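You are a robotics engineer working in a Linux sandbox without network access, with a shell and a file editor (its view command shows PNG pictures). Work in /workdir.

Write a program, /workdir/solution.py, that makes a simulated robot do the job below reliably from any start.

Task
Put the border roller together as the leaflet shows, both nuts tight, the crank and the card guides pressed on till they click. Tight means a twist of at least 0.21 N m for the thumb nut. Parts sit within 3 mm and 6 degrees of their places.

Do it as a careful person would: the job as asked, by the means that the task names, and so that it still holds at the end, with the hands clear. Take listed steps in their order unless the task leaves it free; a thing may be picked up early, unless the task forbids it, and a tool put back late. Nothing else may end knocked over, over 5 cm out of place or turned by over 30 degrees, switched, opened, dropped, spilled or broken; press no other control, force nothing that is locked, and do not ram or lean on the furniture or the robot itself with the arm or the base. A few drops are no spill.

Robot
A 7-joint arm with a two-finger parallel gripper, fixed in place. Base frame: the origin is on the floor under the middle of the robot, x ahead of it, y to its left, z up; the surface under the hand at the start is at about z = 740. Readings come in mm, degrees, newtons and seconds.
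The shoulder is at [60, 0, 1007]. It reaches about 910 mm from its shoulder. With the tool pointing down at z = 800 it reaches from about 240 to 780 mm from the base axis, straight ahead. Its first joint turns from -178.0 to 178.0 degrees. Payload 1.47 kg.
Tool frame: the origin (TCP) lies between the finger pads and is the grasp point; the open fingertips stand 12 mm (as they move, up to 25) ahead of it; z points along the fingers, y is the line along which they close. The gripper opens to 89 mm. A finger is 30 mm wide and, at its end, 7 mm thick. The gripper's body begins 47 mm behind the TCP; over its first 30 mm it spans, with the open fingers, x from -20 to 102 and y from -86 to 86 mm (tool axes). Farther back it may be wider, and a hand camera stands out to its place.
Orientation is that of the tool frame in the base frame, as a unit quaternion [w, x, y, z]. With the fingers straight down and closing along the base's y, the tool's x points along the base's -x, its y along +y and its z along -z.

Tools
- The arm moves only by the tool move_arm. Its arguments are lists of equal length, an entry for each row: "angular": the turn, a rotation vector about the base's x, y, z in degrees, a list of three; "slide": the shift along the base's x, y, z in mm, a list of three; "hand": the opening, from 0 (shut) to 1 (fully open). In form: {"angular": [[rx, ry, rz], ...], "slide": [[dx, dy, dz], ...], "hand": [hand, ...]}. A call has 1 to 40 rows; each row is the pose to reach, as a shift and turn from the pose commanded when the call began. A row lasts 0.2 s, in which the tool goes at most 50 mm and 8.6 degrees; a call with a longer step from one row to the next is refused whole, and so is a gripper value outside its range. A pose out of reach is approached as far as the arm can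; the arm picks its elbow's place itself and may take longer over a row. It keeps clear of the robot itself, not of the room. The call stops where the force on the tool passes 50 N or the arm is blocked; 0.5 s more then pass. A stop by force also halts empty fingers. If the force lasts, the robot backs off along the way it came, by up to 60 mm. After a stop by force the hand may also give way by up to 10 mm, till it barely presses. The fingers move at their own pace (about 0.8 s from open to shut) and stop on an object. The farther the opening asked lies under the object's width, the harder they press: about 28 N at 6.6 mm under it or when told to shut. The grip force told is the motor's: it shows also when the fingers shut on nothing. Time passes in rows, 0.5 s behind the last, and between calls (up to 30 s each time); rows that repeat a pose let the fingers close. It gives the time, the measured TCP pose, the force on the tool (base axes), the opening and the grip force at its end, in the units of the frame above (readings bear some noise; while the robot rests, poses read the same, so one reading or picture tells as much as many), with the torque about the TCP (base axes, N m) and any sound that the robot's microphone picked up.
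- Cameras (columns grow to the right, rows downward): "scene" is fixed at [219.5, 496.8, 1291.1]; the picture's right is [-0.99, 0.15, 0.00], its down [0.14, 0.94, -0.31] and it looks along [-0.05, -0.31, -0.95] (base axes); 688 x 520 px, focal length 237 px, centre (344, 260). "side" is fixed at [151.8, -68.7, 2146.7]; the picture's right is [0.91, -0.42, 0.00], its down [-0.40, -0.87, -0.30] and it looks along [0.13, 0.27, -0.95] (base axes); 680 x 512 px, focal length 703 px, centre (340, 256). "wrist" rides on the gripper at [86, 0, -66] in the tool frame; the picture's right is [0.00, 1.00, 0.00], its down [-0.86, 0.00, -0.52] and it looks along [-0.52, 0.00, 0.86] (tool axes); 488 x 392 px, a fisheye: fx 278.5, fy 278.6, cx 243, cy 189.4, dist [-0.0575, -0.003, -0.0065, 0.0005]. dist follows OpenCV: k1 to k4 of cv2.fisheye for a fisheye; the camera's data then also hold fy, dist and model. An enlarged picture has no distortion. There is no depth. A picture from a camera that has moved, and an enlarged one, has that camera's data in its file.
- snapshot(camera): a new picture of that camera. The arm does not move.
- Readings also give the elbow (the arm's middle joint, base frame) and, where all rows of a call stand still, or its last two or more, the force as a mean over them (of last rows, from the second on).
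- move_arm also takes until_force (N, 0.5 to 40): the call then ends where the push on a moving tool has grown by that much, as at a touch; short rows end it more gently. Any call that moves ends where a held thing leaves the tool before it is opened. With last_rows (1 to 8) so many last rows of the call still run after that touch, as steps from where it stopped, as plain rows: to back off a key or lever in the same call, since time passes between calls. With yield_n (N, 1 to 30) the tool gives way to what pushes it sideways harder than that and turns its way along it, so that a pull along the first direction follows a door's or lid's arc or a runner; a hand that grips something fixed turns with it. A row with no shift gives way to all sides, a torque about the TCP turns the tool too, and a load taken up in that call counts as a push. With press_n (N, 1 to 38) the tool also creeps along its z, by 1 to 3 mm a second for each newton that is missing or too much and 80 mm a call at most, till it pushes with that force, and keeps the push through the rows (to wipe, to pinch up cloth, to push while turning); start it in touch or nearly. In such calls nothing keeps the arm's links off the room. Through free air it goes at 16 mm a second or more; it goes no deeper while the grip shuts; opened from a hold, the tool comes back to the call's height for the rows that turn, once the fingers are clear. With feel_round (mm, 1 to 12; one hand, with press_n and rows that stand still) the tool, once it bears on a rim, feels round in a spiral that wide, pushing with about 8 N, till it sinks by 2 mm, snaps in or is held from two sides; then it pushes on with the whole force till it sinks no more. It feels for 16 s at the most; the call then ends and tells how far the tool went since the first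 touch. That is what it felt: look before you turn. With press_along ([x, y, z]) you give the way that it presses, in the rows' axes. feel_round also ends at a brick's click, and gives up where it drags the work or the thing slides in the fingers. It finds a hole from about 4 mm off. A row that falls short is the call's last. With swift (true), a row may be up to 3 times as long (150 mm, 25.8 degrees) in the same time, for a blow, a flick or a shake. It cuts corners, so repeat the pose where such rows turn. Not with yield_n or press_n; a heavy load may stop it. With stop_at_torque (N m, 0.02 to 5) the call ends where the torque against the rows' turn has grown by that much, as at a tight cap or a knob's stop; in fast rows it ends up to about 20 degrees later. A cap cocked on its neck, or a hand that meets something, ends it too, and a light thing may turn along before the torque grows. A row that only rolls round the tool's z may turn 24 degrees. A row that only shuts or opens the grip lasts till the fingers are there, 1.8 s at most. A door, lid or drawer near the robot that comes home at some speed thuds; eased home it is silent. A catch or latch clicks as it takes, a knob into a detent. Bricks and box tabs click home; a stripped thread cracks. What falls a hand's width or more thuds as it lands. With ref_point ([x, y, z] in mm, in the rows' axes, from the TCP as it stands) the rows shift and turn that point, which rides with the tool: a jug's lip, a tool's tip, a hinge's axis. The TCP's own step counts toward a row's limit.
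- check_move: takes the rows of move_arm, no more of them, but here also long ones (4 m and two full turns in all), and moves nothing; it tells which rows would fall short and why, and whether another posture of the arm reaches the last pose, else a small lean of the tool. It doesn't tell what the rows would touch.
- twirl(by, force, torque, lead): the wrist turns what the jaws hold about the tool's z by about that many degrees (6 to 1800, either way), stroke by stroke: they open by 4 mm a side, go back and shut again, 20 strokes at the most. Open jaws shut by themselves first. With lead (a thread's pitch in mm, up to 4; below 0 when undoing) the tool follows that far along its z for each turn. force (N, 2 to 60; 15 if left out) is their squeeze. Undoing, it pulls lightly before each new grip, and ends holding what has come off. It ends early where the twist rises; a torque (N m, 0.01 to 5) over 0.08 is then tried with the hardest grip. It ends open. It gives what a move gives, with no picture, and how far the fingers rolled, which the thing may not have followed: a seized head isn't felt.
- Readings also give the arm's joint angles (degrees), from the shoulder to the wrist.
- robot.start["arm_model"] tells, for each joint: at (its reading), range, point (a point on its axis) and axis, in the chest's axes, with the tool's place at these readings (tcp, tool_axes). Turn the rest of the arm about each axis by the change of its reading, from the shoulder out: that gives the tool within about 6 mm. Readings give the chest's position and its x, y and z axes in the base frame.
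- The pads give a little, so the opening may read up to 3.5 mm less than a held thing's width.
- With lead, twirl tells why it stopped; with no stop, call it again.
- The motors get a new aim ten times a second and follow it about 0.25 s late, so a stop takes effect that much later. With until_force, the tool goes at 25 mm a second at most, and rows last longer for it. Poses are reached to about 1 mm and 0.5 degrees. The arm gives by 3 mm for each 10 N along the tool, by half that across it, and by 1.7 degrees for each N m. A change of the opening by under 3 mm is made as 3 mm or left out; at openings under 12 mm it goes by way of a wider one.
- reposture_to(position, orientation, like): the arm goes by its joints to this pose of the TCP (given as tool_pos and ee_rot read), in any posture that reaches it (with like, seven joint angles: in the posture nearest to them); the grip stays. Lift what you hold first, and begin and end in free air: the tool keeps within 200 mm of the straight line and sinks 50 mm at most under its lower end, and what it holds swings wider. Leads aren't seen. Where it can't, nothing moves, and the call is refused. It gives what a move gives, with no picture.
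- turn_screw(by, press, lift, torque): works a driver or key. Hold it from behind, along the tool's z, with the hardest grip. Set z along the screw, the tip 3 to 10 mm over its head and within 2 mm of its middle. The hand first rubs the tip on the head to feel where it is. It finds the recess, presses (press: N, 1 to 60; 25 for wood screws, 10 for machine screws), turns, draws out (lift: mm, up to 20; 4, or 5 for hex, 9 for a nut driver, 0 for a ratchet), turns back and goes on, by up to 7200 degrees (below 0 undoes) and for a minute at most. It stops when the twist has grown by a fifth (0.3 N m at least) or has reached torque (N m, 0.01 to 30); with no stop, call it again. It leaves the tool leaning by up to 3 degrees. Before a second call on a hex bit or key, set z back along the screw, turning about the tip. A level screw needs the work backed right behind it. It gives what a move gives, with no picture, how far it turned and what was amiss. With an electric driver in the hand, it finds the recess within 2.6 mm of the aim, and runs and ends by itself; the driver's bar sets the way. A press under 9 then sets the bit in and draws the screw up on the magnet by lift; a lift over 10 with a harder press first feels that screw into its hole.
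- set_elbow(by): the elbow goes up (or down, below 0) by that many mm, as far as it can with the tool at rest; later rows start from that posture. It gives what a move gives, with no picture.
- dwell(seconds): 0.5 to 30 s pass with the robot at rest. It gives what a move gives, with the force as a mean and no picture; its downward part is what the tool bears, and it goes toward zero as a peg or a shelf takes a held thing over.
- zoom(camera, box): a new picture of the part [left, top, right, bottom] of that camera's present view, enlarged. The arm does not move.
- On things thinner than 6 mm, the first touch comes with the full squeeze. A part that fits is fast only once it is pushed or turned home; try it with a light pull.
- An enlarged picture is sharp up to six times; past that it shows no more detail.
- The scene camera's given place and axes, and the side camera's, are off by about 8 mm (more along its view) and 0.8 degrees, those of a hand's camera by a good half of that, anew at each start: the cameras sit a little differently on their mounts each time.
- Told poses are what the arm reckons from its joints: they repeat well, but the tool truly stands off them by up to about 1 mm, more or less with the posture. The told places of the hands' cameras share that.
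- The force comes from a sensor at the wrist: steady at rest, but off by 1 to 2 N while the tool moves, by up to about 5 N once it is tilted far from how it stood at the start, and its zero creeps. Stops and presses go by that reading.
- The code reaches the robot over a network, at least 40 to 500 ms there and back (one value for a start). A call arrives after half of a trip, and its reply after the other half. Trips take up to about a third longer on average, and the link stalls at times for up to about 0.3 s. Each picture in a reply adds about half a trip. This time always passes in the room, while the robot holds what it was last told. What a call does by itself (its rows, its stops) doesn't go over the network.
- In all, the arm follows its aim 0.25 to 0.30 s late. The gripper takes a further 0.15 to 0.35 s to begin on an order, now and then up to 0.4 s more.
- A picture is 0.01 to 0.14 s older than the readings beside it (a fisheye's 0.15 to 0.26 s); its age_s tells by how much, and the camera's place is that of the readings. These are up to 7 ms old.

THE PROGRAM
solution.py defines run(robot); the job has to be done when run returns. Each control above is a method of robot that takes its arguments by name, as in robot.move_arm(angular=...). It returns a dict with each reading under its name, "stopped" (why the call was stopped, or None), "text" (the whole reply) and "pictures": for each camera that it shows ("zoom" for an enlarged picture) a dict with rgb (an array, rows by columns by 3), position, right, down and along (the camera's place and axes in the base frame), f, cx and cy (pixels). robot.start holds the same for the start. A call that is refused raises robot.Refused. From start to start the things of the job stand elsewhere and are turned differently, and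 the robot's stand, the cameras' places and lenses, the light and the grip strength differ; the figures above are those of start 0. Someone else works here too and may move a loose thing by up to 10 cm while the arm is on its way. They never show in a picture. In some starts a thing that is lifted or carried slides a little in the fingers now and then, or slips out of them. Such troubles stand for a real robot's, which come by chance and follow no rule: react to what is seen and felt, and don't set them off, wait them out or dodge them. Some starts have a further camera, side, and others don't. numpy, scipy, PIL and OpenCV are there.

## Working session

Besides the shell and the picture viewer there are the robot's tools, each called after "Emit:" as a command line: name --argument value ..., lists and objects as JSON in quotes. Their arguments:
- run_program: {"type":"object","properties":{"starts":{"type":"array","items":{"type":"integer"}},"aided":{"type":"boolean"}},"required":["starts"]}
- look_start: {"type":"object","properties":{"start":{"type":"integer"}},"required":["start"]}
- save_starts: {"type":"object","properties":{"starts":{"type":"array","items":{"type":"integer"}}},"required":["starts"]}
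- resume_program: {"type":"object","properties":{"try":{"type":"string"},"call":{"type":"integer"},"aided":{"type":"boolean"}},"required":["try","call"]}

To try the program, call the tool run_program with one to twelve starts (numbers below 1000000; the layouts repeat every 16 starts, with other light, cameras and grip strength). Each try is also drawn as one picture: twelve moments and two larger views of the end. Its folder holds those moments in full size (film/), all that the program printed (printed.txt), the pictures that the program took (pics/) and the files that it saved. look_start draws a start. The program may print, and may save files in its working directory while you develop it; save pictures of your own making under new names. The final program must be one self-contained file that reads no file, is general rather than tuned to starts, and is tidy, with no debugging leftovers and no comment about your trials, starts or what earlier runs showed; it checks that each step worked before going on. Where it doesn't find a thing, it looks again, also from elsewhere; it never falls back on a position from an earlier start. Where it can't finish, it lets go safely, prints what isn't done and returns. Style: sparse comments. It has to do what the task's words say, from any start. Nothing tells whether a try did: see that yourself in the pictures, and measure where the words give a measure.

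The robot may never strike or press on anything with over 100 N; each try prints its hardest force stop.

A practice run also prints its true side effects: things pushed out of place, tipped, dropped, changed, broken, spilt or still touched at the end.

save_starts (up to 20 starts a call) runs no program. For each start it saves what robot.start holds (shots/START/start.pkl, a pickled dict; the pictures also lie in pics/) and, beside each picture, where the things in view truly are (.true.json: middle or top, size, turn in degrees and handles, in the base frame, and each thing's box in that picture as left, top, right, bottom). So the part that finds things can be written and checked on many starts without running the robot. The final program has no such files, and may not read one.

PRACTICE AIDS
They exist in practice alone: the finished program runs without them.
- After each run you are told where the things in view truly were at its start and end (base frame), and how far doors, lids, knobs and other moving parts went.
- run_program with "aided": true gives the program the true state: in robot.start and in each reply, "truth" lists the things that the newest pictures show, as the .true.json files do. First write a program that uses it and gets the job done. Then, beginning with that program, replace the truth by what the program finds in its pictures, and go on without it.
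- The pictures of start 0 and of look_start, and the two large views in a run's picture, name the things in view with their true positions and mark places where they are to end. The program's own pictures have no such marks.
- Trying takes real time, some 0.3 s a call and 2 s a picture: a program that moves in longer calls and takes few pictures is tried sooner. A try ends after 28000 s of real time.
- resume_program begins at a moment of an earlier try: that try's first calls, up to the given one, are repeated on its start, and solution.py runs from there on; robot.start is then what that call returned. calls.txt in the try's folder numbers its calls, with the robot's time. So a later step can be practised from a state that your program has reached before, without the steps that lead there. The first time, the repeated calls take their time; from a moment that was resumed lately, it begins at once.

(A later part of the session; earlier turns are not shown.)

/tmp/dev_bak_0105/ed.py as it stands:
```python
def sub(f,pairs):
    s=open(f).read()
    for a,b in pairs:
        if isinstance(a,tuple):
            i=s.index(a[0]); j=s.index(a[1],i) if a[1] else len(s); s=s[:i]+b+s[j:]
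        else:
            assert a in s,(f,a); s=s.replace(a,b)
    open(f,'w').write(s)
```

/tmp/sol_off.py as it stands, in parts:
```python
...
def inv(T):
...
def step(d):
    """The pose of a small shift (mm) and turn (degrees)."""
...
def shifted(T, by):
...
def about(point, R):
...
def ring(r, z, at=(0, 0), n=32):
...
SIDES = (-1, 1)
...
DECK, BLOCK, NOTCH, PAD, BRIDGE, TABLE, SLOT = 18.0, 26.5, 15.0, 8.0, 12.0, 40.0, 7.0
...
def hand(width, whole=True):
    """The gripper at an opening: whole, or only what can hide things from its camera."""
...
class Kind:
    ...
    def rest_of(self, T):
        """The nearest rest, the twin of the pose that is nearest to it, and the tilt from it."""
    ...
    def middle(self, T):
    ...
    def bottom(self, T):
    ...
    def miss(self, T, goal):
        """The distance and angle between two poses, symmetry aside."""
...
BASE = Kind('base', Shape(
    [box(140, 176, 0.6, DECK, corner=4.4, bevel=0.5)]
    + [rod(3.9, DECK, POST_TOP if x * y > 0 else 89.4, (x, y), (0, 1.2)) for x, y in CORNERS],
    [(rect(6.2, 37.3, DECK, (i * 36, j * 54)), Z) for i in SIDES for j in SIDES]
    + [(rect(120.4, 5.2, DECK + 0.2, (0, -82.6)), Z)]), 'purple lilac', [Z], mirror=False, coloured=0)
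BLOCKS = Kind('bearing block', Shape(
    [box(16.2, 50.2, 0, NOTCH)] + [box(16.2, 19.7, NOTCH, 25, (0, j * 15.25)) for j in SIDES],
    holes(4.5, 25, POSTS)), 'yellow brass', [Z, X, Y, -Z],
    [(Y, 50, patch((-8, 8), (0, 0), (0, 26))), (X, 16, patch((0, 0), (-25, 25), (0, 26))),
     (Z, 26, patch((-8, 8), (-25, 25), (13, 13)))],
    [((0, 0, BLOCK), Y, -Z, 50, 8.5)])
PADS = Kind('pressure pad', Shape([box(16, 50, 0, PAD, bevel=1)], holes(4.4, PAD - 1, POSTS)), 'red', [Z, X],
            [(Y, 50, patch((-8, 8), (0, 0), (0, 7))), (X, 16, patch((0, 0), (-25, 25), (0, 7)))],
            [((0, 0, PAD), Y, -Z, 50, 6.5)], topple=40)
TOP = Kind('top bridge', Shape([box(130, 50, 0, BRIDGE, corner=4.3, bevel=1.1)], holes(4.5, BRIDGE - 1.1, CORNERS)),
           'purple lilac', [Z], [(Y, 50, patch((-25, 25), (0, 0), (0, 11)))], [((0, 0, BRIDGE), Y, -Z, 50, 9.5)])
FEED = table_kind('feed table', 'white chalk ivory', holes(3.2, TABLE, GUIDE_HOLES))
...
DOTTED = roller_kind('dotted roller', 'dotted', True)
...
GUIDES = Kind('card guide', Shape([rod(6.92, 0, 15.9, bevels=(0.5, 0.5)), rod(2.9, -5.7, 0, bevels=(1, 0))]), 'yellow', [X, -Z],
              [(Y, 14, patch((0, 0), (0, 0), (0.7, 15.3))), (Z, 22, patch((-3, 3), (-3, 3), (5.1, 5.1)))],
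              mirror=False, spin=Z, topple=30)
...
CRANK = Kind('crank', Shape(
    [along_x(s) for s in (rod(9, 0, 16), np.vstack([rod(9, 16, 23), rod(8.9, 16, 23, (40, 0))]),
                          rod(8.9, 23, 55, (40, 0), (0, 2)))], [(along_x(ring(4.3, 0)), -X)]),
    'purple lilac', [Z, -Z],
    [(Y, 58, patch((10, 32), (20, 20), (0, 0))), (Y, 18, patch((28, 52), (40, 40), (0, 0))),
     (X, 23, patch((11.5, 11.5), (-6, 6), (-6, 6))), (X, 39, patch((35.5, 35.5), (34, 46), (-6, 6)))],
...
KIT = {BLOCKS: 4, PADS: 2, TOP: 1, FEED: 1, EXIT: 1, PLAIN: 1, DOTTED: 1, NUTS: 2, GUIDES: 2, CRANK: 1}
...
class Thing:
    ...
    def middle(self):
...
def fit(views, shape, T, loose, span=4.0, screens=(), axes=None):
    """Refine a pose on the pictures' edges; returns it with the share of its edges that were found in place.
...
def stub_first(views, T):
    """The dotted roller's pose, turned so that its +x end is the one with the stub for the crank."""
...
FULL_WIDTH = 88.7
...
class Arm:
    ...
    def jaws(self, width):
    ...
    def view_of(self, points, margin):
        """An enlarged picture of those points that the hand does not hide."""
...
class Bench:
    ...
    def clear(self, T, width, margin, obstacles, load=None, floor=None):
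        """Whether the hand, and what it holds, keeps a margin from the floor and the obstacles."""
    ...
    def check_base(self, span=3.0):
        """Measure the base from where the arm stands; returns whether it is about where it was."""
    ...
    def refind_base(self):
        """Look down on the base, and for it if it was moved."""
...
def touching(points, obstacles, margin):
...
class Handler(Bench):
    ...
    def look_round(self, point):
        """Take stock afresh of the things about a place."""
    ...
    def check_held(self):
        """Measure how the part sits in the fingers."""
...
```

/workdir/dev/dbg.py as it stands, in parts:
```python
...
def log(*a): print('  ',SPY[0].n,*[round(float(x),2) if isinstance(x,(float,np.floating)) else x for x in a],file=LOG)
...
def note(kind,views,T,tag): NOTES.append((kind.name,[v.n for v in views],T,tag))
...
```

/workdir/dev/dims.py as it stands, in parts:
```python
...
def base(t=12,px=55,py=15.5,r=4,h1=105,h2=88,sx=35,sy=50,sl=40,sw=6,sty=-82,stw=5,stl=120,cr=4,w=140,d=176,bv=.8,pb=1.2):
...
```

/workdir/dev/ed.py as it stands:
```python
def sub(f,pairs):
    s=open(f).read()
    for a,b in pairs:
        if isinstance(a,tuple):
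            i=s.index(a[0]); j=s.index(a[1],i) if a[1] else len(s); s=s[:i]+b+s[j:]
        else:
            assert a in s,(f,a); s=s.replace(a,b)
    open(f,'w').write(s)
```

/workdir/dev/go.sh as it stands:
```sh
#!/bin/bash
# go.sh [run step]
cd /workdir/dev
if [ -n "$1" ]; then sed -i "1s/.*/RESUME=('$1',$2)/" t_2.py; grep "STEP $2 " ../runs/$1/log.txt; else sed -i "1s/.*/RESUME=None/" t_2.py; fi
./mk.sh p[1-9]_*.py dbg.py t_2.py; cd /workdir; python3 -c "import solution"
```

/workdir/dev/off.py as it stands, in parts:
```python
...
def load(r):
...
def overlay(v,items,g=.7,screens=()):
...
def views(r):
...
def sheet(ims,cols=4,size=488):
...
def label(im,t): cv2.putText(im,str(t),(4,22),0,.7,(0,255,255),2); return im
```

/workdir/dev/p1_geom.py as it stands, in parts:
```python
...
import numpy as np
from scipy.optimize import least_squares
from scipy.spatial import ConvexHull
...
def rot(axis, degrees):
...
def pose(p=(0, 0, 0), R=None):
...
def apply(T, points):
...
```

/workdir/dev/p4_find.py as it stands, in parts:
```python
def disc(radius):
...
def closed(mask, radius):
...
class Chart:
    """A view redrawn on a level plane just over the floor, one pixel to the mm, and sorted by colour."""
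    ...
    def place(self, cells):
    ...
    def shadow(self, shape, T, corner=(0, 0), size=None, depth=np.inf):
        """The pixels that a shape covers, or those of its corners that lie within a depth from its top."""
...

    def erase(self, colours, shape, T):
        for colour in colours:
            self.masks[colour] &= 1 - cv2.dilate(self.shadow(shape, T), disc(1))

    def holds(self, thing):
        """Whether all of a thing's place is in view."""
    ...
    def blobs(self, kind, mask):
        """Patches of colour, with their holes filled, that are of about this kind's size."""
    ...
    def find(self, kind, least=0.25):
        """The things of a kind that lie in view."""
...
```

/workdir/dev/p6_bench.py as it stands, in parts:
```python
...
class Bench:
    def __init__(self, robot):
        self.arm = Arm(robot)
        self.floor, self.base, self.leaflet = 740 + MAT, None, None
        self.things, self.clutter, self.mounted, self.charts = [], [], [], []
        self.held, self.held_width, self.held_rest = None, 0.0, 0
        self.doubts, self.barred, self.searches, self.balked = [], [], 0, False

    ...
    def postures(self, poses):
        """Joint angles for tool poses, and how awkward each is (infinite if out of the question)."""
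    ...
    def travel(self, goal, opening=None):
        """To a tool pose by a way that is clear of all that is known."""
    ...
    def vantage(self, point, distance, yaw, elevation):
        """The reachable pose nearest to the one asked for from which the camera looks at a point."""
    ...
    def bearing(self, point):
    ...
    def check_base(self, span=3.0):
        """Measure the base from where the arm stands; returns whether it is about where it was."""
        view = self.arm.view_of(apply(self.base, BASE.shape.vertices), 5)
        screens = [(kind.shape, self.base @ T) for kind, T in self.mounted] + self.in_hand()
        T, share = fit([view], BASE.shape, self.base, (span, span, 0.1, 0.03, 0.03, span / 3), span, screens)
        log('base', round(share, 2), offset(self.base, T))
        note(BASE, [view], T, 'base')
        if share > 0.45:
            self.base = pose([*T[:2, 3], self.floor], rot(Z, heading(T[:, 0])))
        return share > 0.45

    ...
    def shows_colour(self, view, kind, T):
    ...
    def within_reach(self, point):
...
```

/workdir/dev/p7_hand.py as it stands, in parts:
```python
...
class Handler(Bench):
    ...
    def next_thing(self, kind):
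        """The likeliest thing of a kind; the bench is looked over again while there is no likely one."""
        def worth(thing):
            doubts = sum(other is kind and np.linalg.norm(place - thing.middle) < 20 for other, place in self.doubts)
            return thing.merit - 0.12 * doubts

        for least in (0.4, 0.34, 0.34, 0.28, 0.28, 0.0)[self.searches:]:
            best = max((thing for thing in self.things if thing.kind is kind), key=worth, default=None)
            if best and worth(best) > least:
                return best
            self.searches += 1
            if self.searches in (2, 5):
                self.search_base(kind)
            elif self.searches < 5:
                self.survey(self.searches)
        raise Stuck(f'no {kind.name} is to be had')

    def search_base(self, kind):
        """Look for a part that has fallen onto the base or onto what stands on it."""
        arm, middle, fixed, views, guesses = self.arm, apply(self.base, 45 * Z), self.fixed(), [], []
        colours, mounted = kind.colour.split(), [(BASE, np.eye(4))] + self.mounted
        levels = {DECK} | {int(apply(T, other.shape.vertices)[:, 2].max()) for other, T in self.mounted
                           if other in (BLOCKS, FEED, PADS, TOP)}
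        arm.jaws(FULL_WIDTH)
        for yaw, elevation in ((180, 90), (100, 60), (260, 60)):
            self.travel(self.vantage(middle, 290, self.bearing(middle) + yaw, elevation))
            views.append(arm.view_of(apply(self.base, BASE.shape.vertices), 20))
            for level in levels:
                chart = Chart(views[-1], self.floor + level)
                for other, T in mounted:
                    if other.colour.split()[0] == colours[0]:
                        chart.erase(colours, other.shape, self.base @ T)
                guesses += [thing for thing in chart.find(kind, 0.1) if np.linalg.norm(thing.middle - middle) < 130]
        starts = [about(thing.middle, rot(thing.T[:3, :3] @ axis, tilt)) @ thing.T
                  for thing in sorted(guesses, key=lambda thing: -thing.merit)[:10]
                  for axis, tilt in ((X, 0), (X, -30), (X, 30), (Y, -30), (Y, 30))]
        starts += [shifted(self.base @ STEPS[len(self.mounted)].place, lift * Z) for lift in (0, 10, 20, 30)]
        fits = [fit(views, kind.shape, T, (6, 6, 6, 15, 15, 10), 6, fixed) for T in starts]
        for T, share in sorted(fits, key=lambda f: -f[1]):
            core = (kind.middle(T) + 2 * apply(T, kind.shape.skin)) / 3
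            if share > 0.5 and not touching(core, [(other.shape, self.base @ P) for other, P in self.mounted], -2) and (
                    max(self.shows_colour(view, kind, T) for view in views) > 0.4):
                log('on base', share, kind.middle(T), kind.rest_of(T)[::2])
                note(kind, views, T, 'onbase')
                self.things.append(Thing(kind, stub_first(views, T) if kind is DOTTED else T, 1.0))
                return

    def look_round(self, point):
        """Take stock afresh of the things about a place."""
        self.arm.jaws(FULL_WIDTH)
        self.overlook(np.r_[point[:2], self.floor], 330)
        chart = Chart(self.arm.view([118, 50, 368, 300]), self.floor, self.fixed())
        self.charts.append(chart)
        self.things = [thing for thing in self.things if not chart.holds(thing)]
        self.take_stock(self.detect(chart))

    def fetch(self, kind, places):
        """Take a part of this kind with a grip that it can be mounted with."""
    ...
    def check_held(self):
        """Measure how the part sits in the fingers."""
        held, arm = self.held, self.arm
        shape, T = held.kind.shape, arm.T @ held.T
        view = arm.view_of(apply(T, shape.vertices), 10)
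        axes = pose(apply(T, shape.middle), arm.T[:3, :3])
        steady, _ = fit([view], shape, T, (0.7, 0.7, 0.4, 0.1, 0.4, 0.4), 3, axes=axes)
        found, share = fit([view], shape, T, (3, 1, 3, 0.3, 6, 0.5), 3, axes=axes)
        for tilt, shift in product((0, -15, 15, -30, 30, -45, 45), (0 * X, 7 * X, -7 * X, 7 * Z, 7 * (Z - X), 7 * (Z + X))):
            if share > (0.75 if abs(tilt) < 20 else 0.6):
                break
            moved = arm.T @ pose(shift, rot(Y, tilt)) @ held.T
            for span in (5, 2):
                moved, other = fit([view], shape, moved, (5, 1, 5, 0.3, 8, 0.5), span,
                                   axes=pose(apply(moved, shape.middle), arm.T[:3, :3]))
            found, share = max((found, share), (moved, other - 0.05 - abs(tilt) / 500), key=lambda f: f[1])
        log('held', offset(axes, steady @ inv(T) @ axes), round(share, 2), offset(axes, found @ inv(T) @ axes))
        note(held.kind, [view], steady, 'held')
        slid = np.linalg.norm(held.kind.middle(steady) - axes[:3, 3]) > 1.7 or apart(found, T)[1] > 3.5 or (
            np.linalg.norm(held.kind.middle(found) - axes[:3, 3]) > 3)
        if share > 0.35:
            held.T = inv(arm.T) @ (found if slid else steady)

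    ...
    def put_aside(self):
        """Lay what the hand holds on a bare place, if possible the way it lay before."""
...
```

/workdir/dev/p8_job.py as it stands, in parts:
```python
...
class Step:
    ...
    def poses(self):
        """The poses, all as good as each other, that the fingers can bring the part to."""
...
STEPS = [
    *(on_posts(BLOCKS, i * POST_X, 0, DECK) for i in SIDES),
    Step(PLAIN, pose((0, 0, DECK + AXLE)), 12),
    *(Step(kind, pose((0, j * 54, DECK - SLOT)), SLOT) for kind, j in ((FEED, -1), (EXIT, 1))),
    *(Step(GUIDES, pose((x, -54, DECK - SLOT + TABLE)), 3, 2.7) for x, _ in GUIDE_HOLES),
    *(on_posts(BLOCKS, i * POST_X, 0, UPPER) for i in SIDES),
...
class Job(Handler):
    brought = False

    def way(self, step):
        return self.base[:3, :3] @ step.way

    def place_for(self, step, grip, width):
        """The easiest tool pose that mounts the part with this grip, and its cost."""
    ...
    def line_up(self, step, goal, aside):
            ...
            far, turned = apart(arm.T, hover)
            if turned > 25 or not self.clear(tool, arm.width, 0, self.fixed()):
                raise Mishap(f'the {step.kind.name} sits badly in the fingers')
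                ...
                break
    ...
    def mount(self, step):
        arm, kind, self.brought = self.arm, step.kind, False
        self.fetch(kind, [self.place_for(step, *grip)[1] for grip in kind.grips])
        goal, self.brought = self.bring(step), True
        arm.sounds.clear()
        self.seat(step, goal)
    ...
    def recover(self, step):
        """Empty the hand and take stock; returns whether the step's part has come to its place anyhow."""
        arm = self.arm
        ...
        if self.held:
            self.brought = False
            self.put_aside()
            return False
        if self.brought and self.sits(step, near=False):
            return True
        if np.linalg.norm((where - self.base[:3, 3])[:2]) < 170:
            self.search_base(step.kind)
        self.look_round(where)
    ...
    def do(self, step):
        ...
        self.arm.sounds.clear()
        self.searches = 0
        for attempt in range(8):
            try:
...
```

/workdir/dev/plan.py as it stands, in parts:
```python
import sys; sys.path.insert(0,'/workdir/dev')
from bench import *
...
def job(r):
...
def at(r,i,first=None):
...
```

View /tmp/m1.png

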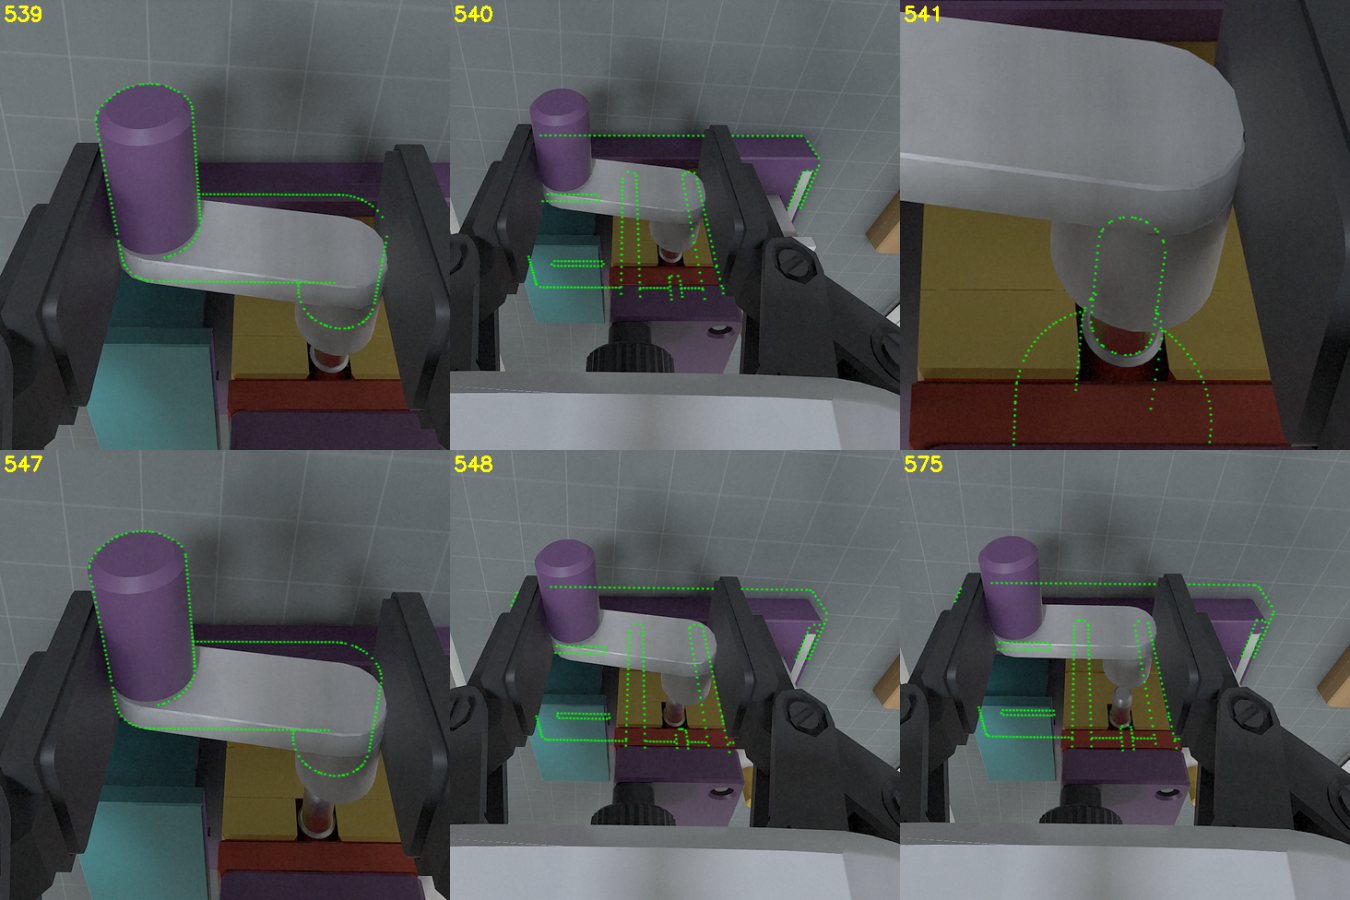

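View /tmp/m.png

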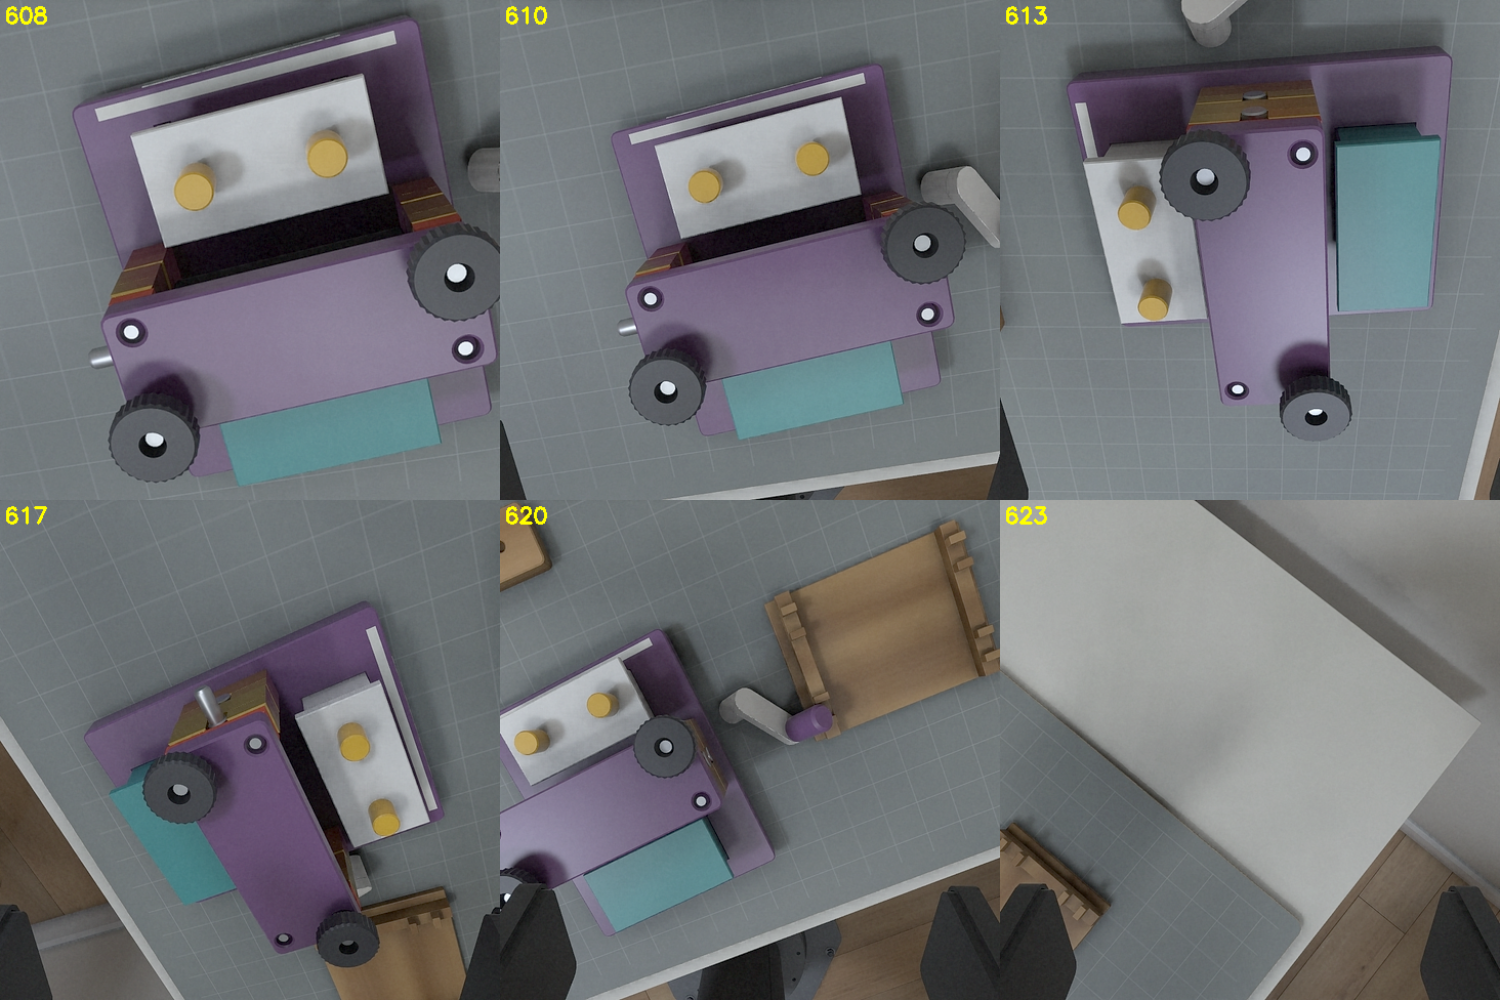

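```bash
cd /workdir/dev; cat >> p4_find.py <<'E'



def tumbled(charts, kind, centre, radius, obstacles):
    """Poses, at any tilt, that put a part where the charts agree on its colour; the likeliest first."""
    pitch, anchor = max(2.5, kind.coloured.radius / 13), kind.coloured.balls[0][0]
    span = np.arange(-radius, radius, pitch)
    grid = centre + np.stack(np.meshgrid(span, span, np.arange(0, 130, pitch), indexing='ij'), -1)
    votes = np.pad(np.mean([chart.showing(kind.colour.split(), grid) for chart in charts], axis=0), 30)
    places = np.argwhere(votes > 0.6)
    places = places[np.argsort(-uniform_filter(votes, 3)[tuple(places.T)])[:1500]]
    if not len(places):
        return []
    skin, strides = kind.coloured.skin, np.array(votes.strides) // votes.itemsize
    skin, found = skin[np.linspace(0, len(skin) - 1, 60).astype(int)] - anchor, []
    for i, yaw in product(range(64), range(0, 360, 24)):
        R = rot(Z, yaw) @ rot(Y, np.degrees(np.arccos((i + 0.5) / 32 - 1))) @ rot(Z, 137.5 * i)
        score = votes.ravel()[(places @ strides)[:, None] + (skin @ R.T / pitch).round().astype(int) @ strides].mean(1)
        found.append((score.max(), pose(grid[tuple(places[score.argmax()] - 30)] - R @ anchor, R)))
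    best = []
    for _, T in sorted(found, key=lambda f: -f[0]):
        if len(best) < (120 if kind is CRANK else 40) and kind.bottom(T) > centre[2] - 12 and all(
                (np.array(kind.miss(T, other)) > (8, 14)).any() for other in best) and not buried(kind, T, obstacles, 0.5):
            best.append(T)
    return best


def buried(kind, T, obstacles, core):
    """Whether the core of a part, at that share of its size, runs into something."""
    return touching(kind.middle(T) * (1 - core) + apply(T, kind.shape.skin) * core, obstacles, -2)
E
cat > /tmp/e.py <<'E'
import sys; sys.path.insert(0,'/workdir/dev')
from ed import sub
sub('p1_geom.py',[("from scipy.optimize","from scipy.ndimage import uniform_filter\nfrom scipy.optimize")])
sub('p4_find.py',[("""    def erase(self""","""    def showing(self, colours, points):
        \"\"\"Which points lie on a line of sight that shows one of these colours.\"\"\"
        mask = np.pad(closed(np.any([self.masks[colour] for colour in colours], axis=0), 2), 1)
        cells = (self.cells(points).round().astype(int) + 1).clip(0, np.array(mask.shape[::-1]) - 1)
        return mask[cells[..., 1], cells[..., 0]]

    def erase(self""")])
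E
python3 /tmp/e.py; cat > tum.py <<'E'
import sys; sys.path.insert(0,'/workdir/dev')
from plan import *
def one(r):
    cv2.setNumThreads(1)
    b=job(r); V,_=views(r); ns=sorted(V.keys()); out=r+'\n'
    N=pickle.load(open(f'/workdir/runs/{r}/notes.pkl','rb')); K={k.name:k for k in KIT}; seen=set()
    for name,nn,T,tag in N:
        if tag!='mat' or name in seen: continue
        seen.add(name); kind=K[name]; mid=kind.middle(T); vs=[V[n] for n in nn]
        cs=[c for c in b.charts if c.holds(Thing(kind,T))][:1]; vs+=[c.view for c in cs]
        t=time.time(); charts=[Chart(v,b.floor) for v in vs]
        S=tumbled(charts,kind,np.r_[mid[:2]+[15,-10],b.floor],80,[]); t1=time.time()-t
        fits=[fit(vs,kind.shape,P,(6,6,6,15,15,15),6) for P in S]
        if not fits: out+=f'  {name} none\n'; continue
        ok=[i for i,(P,s) in enumerate(fits) if kind.miss(P,T)[1]<6 and kind.miss(P,T)[0]<3]
        i=int(np.argmax([s for _,s in fits]))
        out+=f'  {name[:6]} v{len(vs)} n{len(S)} t{t1:.0f}/{time.time()-t:.0f} best#{i} {fits[i][1]:.2f} miss {np.round(kind.miss(fits[i][0],T))} ok {ok[:8]}\n'
    return out
if __name__=='__main__':
    with Pool(2) as p:
        for o in p.imap(one,sys.argv[1:]): print(o,flush=True,end='')
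E
OMP_NUM_THREADS=1 timeout 560 python3 tum.py 029_start107 029_start102 029_start98 029_start101
```

```text
029_start107
  bearin v3 n40 t0/2 best#3 0.89 miss [0. 0.] ok [1, 3, 10, 29]
  plain  v3 n40 t1/2 best#0 0.93 miss [0. 0.] ok [0, 1, 2]
  feed t v3 n40 t0/2 best#15 0.24 miss [20. 28.] ok []
  exit t v3 n40 t0/2 best#38 0.98 miss [0. 0.] ok [29, 38]
  card g v3 n40 t0/2 best#19 0.86 miss [0. 1.] ok [19, 31]
  dotted v3 n40 t1/2 best#2 0.70 miss [0. 0.] ok [2]
  pressu v3 n40 t0/2 best#28 0.98 miss [  7. 177.] ok [12, 35]
  top br v3 n40 t0/2 best#13 0.59 miss [ 16. 158.] ok []
  thumb  v3 n40 t0/2 best#36 0.98 miss [0. 0.] ok [6, 24, 36, 37]
  crank v3 n120 t1/6 best#63 0.94 miss [0. 0.] ok [63, 82, 96]
029_start102
  bearin v3 n40 t0/2 best#23 0.98 miss [1. 0.] ok [1, 5, 23, 38]
  plain  v3 n40 t1/2 best#3 0.87 miss [0. 0.] ok [0, 2, 3]
  feed t v3 n40 t0/2 best#35 0.91 miss [1. 0.] ok [35]
  exit t v3 n40 t0/2 best#1 0.93 miss [0. 0.] ok [1]
  card g v3 n40 t0/2 best#31 0.83 miss [1. 2.] ok [4, 6, 10, 31, 37]
  dotted v3 n40 t1/2 best#0 0.38 miss [10. 16.] ok []
  pressu v3 n40 t0/2 best#31 1.00 miss [  7. 177.] ok [24, 34]
  top br v3 n40 t0/2 best#0 0.80 miss [ 12. 176.] ok [1]
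  thumb  v3 n40 t0/2 best#39 0.91 miss [0. 0.] ok [11, 24, 39]
  crank v3 n120 t1/6 best#104 0.92 miss [1. 1.] ok [48, 78, 79, 104]
029_start98
  bearin v3 n40 t0/2 best#12 0.92 miss [2. 1.] ok [2, 12]
  plain  v3 n40 t0/2 best#1 0.86 miss [0. 0.] ok [0, 1]
  feed t v3 n40 t0/2 best#35 0.30 miss [21. 27.] ok []
  exit t v3 n40 t0/3 best#33 0.95 miss [0. 0.] ok [33]
  card g v3 n40 t0/2 best#1 0.87 miss [1. 0.] ok [1, 5, 6, 12, 17, 20, 21, 27]
  dotted v3 n40 t0/2 best#5 0.60 miss [5. 1.] ok []
  pressu v3 n40 t0/2 best#39 0.98 miss [  7. 178.] ok [3, 8, 25, 31, 38]
  top br v3 n40 t0/2 best#2 0.67 miss [ 15. 161.] ok []
  thumb  v3 n40 t0/2 best#20 0.95 miss [0. 1.] ok [20]
  crank v3 n120 t1/6 best#27 0.92 miss [1. 1.] ok [20, 27, 82, 109]
029_start101
  bearin v3 n40 t0/2 best#35 0.93 miss [1. 0.] ok [0, 5, 10, 35]
  plain  v3 n40 t0/2 best#0 0.92 miss [0. 0.] ok [0, 1, 2, 10]
  feed t v3 n40 t0/2 best#39 0.91 miss [1. 0.] ok [4, 39]
  exit t v2 n40 t0/2 best#29 0.46 miss [10.  4.] ok []
  card g v3 n40 t0/2 best#14 0.95 miss [1. 2.] ok [10, 14, 25, 28, 37]
  dotted v3 n40 t0/2 best#4 0.69 miss [0. 0.] ok [4]
  pressu v3 n40 t0/2 best#32 1.00 miss [  7. 177.] ok [6, 22]
  top br v2 n40 t0/1 best#31 0.46 miss [ 30. 161.] ok []
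  thumb  v3 n40 t0/2 best#32 0.78 miss [0. 1.] ok [32]
  crank v3 n120 t1/6 best#81 0.48 miss [ 99. 177.] ok []
```

```bash
cd /workdir/dev; cat > /tmp/e.py <<'E'
import sys; sys.path.insert(0,'/workdir/dev')
from ed import sub
sub('p4_find.py',[
(("    best = []\n    for _, T in sorted(found","def buried"),"""    best = []
    for _, T in sorted(found, key=lambda f: -f[0]):
        if len(best) < (300 if kind is CRANK else 100) and kind.bottom(T) > centre[2] - 12 and (
                T[2, 2] > -0.1 or kind not in (PADS, TOP)) and not buried(kind, T, obstacles, 0.5) and all(
                (np.array(kind.miss(T, other)) > (8, 14)).any() for other in best):
            best.append(T)
    return best


def best_fits(views, kind, starts, screens):
    \"\"\"Fits from many rough poses, and from round the better ones again; the best first.\"\"\"
    fits = []
    for _ in range(3):
        fits += [fit(views, kind.shape, T, (6, 6, 6, 15, 15, 15), 6, screens) for T in starts]
        fits.sort(key=lambda f: -f[1])
        starts = [about(kind.middle(T), rot(axis, 14 * side)) @ T if turning else shifted(T, 7 * side * axis)
                  for T, _ in fits[:4] for axis, side, turning in product(T[:3, :3].T, SIDES, (0, 1))]
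    return fits


""")])
sub('p7_hand.py',[
("""            if self.searches in (2, 5):
                self.search_base(kind)
            elif""","""            if self.searches in (2, 5):
                any(self.search_near(kind, place) for place in self.hiding_places(kind))
            elif"""),
(("    def search_base","    def look_round"),'''    def hiding_places(self, kind):
        """The base, patches of a kind's colour that nothing known accounts for, and where a part was last lost."""
        places, patches = [self.base[:3, 3]], []
        lost_at = places[0] if self.lost_at is None else self.lost_at
        for chart in self.charts:
            mask = np.any([chart.masks[colour] for colour in kind.colour.split()], axis=0)
            for thing in self.things:
                if thing.sure and thing.kind is not kind:
                    mask &= cv2.dilate(chart.shadow(thing.kind.shape, thing.T), disc(4)) == 0
            patches += [chart.place(np.argwhere(blob).mean(0)[::-1]) for blob in chart.blobs(kind, mask)]
        for patch in sorted(patches, key=lambda patch: np.linalg.norm(patch - lost_at)):
            if len(places) < 4 and self.within_reach(patch) and all(np.linalg.norm(patch - p) > 60 for p in places):
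                places.append(np.r_[patch[:2], self.floor])
        lost_at = np.r_[lost_at[:2], self.floor]
        return places + [lost_at] * all(np.linalg.norm(lost_at - place) > 40 for place in places)

    def search_near(self, kind, place):
        """Look from three sides for a part that has fallen about a place, however it lies; returns whether it is there."""
        arm, fixed, colours, views, charts = self.arm, self.fixed(), kind.colour.split(), [], []
        on_base, mounted = np.linalg.norm(place - self.base[:3, 3]) < 20, [(BASE, np.eye(4))] + self.mounted
        radius, middle = (130, place + 45 * Z) if on_base else (85, place + 15 * Z)
        levels = {0} if not on_base else {DECK} | {int(apply(T, other.shape.vertices)[:, 2].max()) for other, T in mounted
                                                   if other in (BLOCKS, FEED, PADS, TOP)}
        arm.jaws(FULL_WIDTH)
        for yaw, elevation in ((180, 90), (100, 60), (260, 60)):
            try:
                self.travel(self.vantage(middle, 160 + radius, self.bearing(middle) + yaw, elevation))
            except Mishap:
                continue
            views.append(arm.view_of(np.vstack([ring(radius, 0), ring(radius / 2, radius - 25)]) + place, 10))
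            charts += [Chart(views[-1], self.floor + level) for level in levels]
        if not views:
            return False
        for chart, (other, T) in product(charts, mounted):
            if other.colour.split()[0] == colours[0]:
                chart.erase(colours, other.shape, self.base @ T)
        guesses = [thing for chart in charts for thing in chart.find(kind, 0.1) if np.linalg.norm(thing.middle - middle) < radius]
        solid = [(other.shape, self.base @ T) for other, T in mounted]
        starts = [thing.T for thing in sorted(guesses, key=lambda thing: -thing.merit)[:10]]
        starts += tumbled(charts[::len(levels)], kind, place, radius, solid)
        if on_base:
            starts += [shifted(self.base @ STEPS[len(self.mounted)].place, lift * Z) for lift in (0, 10, 20, 30)]
        for T, share in best_fits(views, kind, starts, fixed):
            if share > 0.5 and not buried(kind, T, solid, 0.67) and max(self.shows_colour(v, kind, T) for v in views) > 0.4:
                log('on base' if on_base else 'stray', share, kind.middle(T), kind.rest_of(T)[::2])
                note(kind, views, T, 'onbase')
                self.things = [thing for thing in self.things if not buried(thing.kind, thing.T, [(kind.shape, T)], 0.67)]
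                self.things.append(Thing(kind, stub_first(views, T) if kind is DOTTED else T, share + 0.2))
                if share > 0.66:
                    return True
                break
        return False

'''),
("""        steady, _ = fit([view], shape, T, (0.7, 0.7, 0.4, 0.1, 0.4, 0.4), 3, axes=axes)
        found, share = fit([view], shape, T, (3, 1, 3, 0.3, 6, 0.5), 3, axes=axes)
        for tilt, shift in product((0, -15, 15, -30, 30, -45, 45), (0 * X, 7 * X, -7 * X, 7 * Z, 7 * (Z - X), 7 * (Z + X))):
            if share > (0.75 if abs(tilt) < 20 else 0.6):
                break
            moved = arm.T @ pose(shift, rot(Y, tilt)) @ held.T
            for span in (5, 2):
                moved, other = fit([view], shape, moved, (5, 1, 5, 0.3, 8, 0.5), span,
""","""        roll = 8 if held.kind is CRANK else 0.3  # it is held by two round ends
        steady, _ = fit([view], shape, T, (0.7, 0.7, 0.4, roll / 5, 0.4, 0.4), 3, axes=axes)
        found, share = fit([view], shape, T, (3, 1, 3, roll, 6, 0.5), 3, axes=axes)
        for tilt, shift in product((0, -15, 15, -30, 30, -45, 45), (0 * X, 7 * X, -7 * X, 7 * Z, 7 * (Z - X), 7 * (Z + X))):
            if share > (0.75 if abs(tilt) < 20 else 0.6):
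                break
            moved = arm.T @ pose(shift, rot(Y, tilt)) @ held.T
            for span in (5, 2):
                moved, other = fit([view], shape, moved, (5, 1, 5, roll, 8, 0.5), span,
"""),
])
sub('p6_bench.py',[
("self.doubts, self.barred, self.searches, self.balked = [], [], 0, False","self.doubts, self.barred, self.searches, self.balked, self.lost_at = [], [], 0, False, None"),
("""        T, share = fit([view], BASE.shape, self.base, (span, span, 0.1, 0.03, 0.03, span / 3), span, screens)
""","""        loose = (span, span, 0.1, 0.03, 0.03, span / 3)
        T, share = fit([view], BASE.shape, self.base, loose, span, screens)
        for shift in ring(5, 0, n=6) if share < 0.75 else ():
            moved, other = fit([view], BASE.shape, shifted(self.base, shift), loose, span, screens)
            T, share = max((T, share), (moved, other - 0.12), key=lambda f: f[1])
""")])
sub('p8_job.py',[
("""        arm, kind, self.brought = self.arm, step.kind, False
        self.fetch(kind, [self.place_for(step, *grip)[1] for grip in kind.grips])
""","""        arm, kind, self.brought = self.arm, step.kind, False
        if self.held is None:
            self.fetch(kind, [self.place_for(step, *grip)[1] for grip in kind.grips])
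"""),
("    brought = False\n","    brought = kept = False\n"),
("""        \"\"\"Empty the hand and take stock; returns""","""        \"\"\"Draw back and take stock; returns"""),
("""            self.brought = False
            self.put_aside()
            return False
""","""            self.kept, self.brought = self.brought and not self.kept, False
            if not self.kept:
                self.put_aside()
            return False
        self.lost_at = where
"""),
("self.search_base(step.kind)","self.search_near(step.kind, self.base[:3, 3])"),
("        self.searches = 0\n        for attempt in range(8):","        self.searches, self.kept = 0, False\n        for attempt in range(12):"),
])
sub('tum.py',[("fits=[fit(vs,kind.shape,P,(6,6,6,15,15,15),6) for P in S]","fits=best_fits(vs,kind,S,[])"),(" ok {ok[:8]}","")])
E
python3 /tmp/e.py; OMP_NUM_THREADS=1 timeout 400 python3 tum.py 029_start107 029_start102 029_start98 029_start101 | paste - - | cut -c1-150
cat > /tmp/a.py <<'E'
import sys; sys.path.insert(0,'/workdir/dev')
from plan import *
for r in ('029_start103','029_start105','029_start99'):
    b=at(r,6); st=STEPS[6]; grip,w=GUIDES.grips[0]
    tool,c=b.place_for(st,grip,w); names=[k.name[:5] for k,_ in b.mounted]+['base','leaf']
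    for i,T in enumerate(st.poses()):
        P=b.base@T@grip; cost=b.postures([P])[1][0]
        if not np.isfinite(cost): continue
        cl=[(n,next((m for m in np.arange(-1,5,.5) if touching(apply(P,hand(14).skin),[o],m)),9)) for n,o in zip(names,b.fixed())]
        print(r,i,'*' if np.allclose(P,tool) else ' ',round(cost,1),[(n,float(m)) for n,m in cl if m<9])
E
OMP_NUM_THREADS=1 python3 /tmp/a.py
```

```text
029_start107	  bearin v3 n100 t1/11 best#0 0.89 miss [0. 0.]
  plain  v3 n100 t1/10 best#0 0.95 miss [0. 0.]	  feed t v3 n100 t1/12 best#0 0.93 miss [0. 0.]
  exit t v3 n100 t1/11 best#0 0.98 miss [0. 0.]	  card g v3 n100 t1/8 best#0 0.93 miss [0. 1.]
  dotted v3 n100 t1/10 best#0 0.72 miss [0. 0.]	  pressu v3 n100 t1/8 best#0 0.97 miss [0. 0.]
  top br v3 n100 t1/8 best#0 0.81 miss [1. 0.]	  thumb  v3 n100 t1/9 best#0 0.98 miss [0. 0.]
  crank v3 n300 t3/20 best#0 0.94 miss [0. 0.]	029_start102
  bearin v3 n100 t1/10 best#0 0.98 miss [1. 0.]	  plain  v3 n100 t1/10 best#0 0.88 miss [0. 0.]
  feed t v3 n100 t1/11 best#0 0.91 miss [1. 0.]	  exit t v3 n100 t1/11 best#0 0.93 miss [0. 0.]
  card g v3 n100 t1/8 best#0 0.86 miss [1. 2.]	  dotted v3 n100 t1/10 best#0 0.49 miss [5. 9.]
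  pressu v3 n100 t1/8 best#0 0.99 miss [1. 2.]	  top br v3 n100 t1/9 best#0 0.98 miss [1. 0.]
  thumb  v3 n100 t1/9 best#0 0.93 miss [0. 0.]	  crank v3 n300 t3/20 best#0 0.92 miss [1. 1.]
029_start98	  bearin v3 n100 t1/8 best#0 0.93 miss [2. 1.]
  plain  v3 n100 t1/8 best#0 0.88 miss [0. 0.]	  feed t v3 n100 t1/10 best#0 0.90 miss [0. 0.]
  exit t v3 n100 t1/10 best#0 0.96 miss [0. 0.]	  card g v3 n100 t1/7 best#0 0.87 miss [1. 0.]
  dotted v3 n100 t1/9 best#0 0.78 miss [0. 0.]	  pressu v3 n100 t1/7 best#0 0.97 miss [0. 1.]
  top br v3 n100 t1/8 best#0 0.98 miss [0. 0.]	  thumb  v3 n100 t1/8 best#0 0.96 miss [0. 1.]
  crank v3 n300 t3/20 best#0 0.93 miss [1. 1.]	029_start101
  bearin v3 n100 t1/9 best#0 0.93 miss [1. 0.]	  plain  v3 n100 t1/9 best#0 0.93 miss [0. 0.]
  feed t v3 n100 t1/10 best#0 0.91 miss [1. 0.]	  exit t v2 n100 t1/8 best#0 0.94 miss [0. 0.]
  card g v3 n100 t1/8 best#0 0.96 miss [1. 0.]	  dotted v3 n100 t1/9 best#0 0.72 miss [0. 0.]
  pressu v3 n100 t1/7 best#0 0.99 miss [0. 2.]	  top br v2 n100 t1/6 best#0 0.48 miss [17.  6.]
  thumb  v3 n100 t1/9 best#0 0.81 miss [0. 1.]	  crank v3 n300 t3/20 best#0 0.85 miss [1. 0.]
029_start103 0 * 0.0 [('feed ', 3.0)]
029_start103 1   0.0 [('feed ', 1.0), ('base', -1.0)]
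029_start103 2   0.0 [('feed ', 1.0), ('base', 2.5)]
029_start103 3   0.0 [('feed ', 1.0), ('base', 2.5)]
029_start103 4   0.0 [('feed ', 1.0), ('base', -1.0)]
029_start103 5   0.0 [('feed ', 1.0)]
029_start103 6   0.0 [('feed ', 1.0)]
029_start103 7   0.0 [('feed ', 1.0), ('base', 2.5)]
029_start103 8   0.4 [('feed ', 1.0)]
029_start103 9   1.2 [('feed ', 1.0)]
029_start103 10   1.0 [('feed ', 1.0)]
029_start103 11   0.3 [('feed ', 1.0)]
029_start103 12   0.0 [('feed ', 1.0)]
029_start103 13   0.0 [('feed ', 1.0)]
029_start103 14   0.0 [('feed ', 1.0)]
029_start103 15   0.0 [('feed ', 1.0)]
029_start103 16   0.0 [('feed ', 1.0)]
029_start103 17   0.0 [('feed ', 1.0)]
029_start105 0   0.0 [('feed ', 3.0)]
029_start105 1   0.0 [('feed ', 1.0), ('base', -1.0)]
029_start105 2   0.0 [('feed ', 1.0), ('base', 2.5)]
029_start105 3   0.0 [('feed ', 1.0), ('base', 2.5)]
029_start105 4   0.0 [('feed ', 1.0), ('base', -1.0)]
029_start105 5 * 0.0 [('feed ', 1.0)]
029_start105 6   0.0 [('feed ', 1.0)]
029_start105 7   0.0 [('feed ', 1.0), ('base', 2.5)]
029_start105 8   0.0 [('feed ', 1.0)]
029_start105 9   0.0 [('feed ', 1.0)]
029_start105 10   0.0 [('feed ', 1.0)]
029_start105 11   0.0 [('feed ', 1.0)]
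029_start105 12   0.1 [('feed ', 1.0)]
029_start105 13   1.8 [('feed ', 1.0)]
029_start105 14   0.3 [('feed ', 1.0)]
029_start105 15   0.0 [('feed ', 1.0)]
029_start105 16   0.0 [('feed ', 1.0)]
029_start105 17   0.0 [('feed ', 1.0)]
029_start99 0   0.0 [('feed ', 3.0)]
029_start99 1   0.0 [('feed ', 1.0), ('base', -1.0)]
029_start99 2   0.0 [('feed ', 1.0), ('base', 2.5)]
029_start99 3   0.0 [('feed ', 1.0), ('base', 2.5)]
029_start99 4   0.0 [('feed ', 1.0), ('base', -1.0)]
029_start99 5 * 0.0 [('feed ', 1.0)]
029_start99 6   0.0 [('feed ', 1.0)]
029_start99 7   0.0 [('feed ', 1.0), ('base', 2.5)]
029_start99 8   0.0 [('feed ', 1.0)]
029_start99 9   0.0 [('feed ', 1.0)]
029_start99 10   0.0 [('feed ', 1.0)]
029_start99 11   0.0 [('feed ', 1.0)]
029_start99 12   0.0 [('feed ', 1.0)]
029_start99 13   0.1 [('feed ', 1.0)]
029_start99 14   0.5 [('feed ', 1.0)]
029_start99 15   0.0 [('feed ', 1.0)]
029_start99 16   0.0 [('feed ', 1.0)]
029_start99 17   0.0 [('feed ', 1.0)]
```

```bash
cd /workdir/dev; python3 - <<'E'
from ed import sub
sub('p8_job.py',[("not self.clear(tool, arm.width, 0, self.fixed())","not self.clear(tool, arm.width, -0.8, self.fixed())")])
E
cat > /tmp/a.py <<'E'
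import sys; sys.path.insert(0,'/workdir/dev')
from plan import *
sol_off.log=lambda *a:print(*[round(float(x),2) if isinstance(x,(float,np.floating)) else x for x in a]); sol_off.note=lambda *a:None
ims=[]
for r in ['029_start107']+[f'029_start{i}' for i in (97,99,100,104,105)]:
    b=at(r,15); V,_=views(r); N=pickle.load(open(f'/workdir/runs/{r}/notes.pkl','rb')); print(r)
    for name,ns,T,tag in N:
        v=V[ns[0]]
        if name=='crank' and tag=='held':
            x,y,z,w=Rotation.from_matrix(v.tool[:3,:3]).as_quat(); b.arm.reading=dict(tool_pos=v.tool[:3,3],ee_rot=[w,x,y,z],width=58)
            b.held=Thing(CRANK,inv(v.tool)@T); b.arm.view_of=lambda *a:v; print(' ',ns,end=' '); b.check_held()
            if r=='029_start107' and ns[0] in (539,547): ims.append(label(overlay(v,[(CRANK.shape,v.tool@b.held.T)]),ns[0]))
        if r=='029_start107' and tag=='base' and ns[0]>539:
            b.arm.view_of=lambda *a:v; b.base=T; print(' ',ns,end=' '); 
            if ns[0]==608: b.held=None
            b.check_base(); print('      ',b.base[:3,3])
sheet(ims,2,400)
E
OMP_NUM_THREADS=1 python3 /tmp/a.py; cat > patch.py <<'E'
j.things=[t for t in j.things if t.kind is not CRANK]; j.arm.opening=1; j.brought=False; j.refind_base(); j.lost_at=np.array([476.,173,908]); j.search_near(CRANK,j.base[:3,3]); j.look_round(j.lost_at)
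E
./go.sh 029_start107 15
```

```text
029_start107
  [539] held [-0.08 -0.06 -0.43 -0.71 -0.26  0.24] 0.85 [-0.48 -0.65 -2.76 -7.64 -1.1   0.61]
  [540] base 0.99 [ 0.    0.01 -0.   -0.    0.   -0.02]
       [436.13 255.54 746.22]
  [547] held [ 0.15  0.03 -0.13  0.11  0.02 -0.07] 0.93 [ 0.44 -0.03 -3.52 -8.94 -0.13 -0.55]
  [548] base 0.57 [-6.67  2.41  0.01 -0.   -0.   -0.25]
       [440.37 250.   746.22]
  [553] base 0.64 [ 0.03  0.   -0.01  0.   -0.   -0.  ]
       [434.21 258.56 746.22]
  [555] held [-0.08  0.01 -0.01 -0.26 -0.03  0.03] 0.79 [ -4.19  -0.99  -1.26  -8.91 -12.65   0.16]
  [574] held [ 0.3   0.02 -0.24 -0.86 -0.19 -0.23] 0.96 [ 0.37  0.02 -0.27 -0.82 -0.42 -0.29]
  [575] base 0.35 [ 0.22  0.16  0.   -0.   -0.   -0.25]
       [433.09 258.77 746.23]
  [580] base 0.64 [-0.    0.   -0.01  0.   -0.   -0.  ]
       [434.21 258.24 746.22]
  [584] held [ 0.18  0.16 -0.23  0.15 -0.05  0.18] 0.94 [ 0.07  0.1  -2.08 -5.17 -0.49  0.25]
  [608] base 0.65 [ 0.    0.   -0.01  0.   -0.    0.  ]
       [434.02 258.84 746.22]
029_start97
  [567] held [ 0.16  0.01 -0.16  0.55 -0.08  0.21] 0.9 [ 0.24  0.04 -0.23  0.69 -0.1   0.3 ]
029_start99
  [648] held [ 0.19  0.1  -0.14  0.29 -0.11  0.22] 0.94 [ 0.2   0.11 -0.13  0.41 -0.26  0.25]
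029_start100
  [767] held [ 0.08 -0.02 -0.14  0.09  0.18 -0.18] 0.9 [ 0.13 -0.03 -0.19  0.18  0.46 -0.27]
  [788] held [-0.08 -0.05 -0.17  0.63 -0.12 -0.14] 0.31 [-0.09 -0.03 -0.21  0.96 -0.37 -0.09]
029_start104
  [640] held [-0.26 -0.02  0.3  -0.51  0.09 -0.1 ] 0.97 [-0.4  -0.03  0.46 -0.7   0.15 -0.16]
  [663] held [ 0.05 -0.03 -0.05 -0.09 -0.08 -0.05] 0.55 [ 0.08 -0.03 -0.09 -0.02 -0.16 -0.04]
029_start105
  [714] held [-0.06  0.01  0.03  0.4  -0.06  0.05] 0.49 [-0.62 -0.03  0.46  0.55 -0.53 -0.15]
STEP 15 crank 497 67
```

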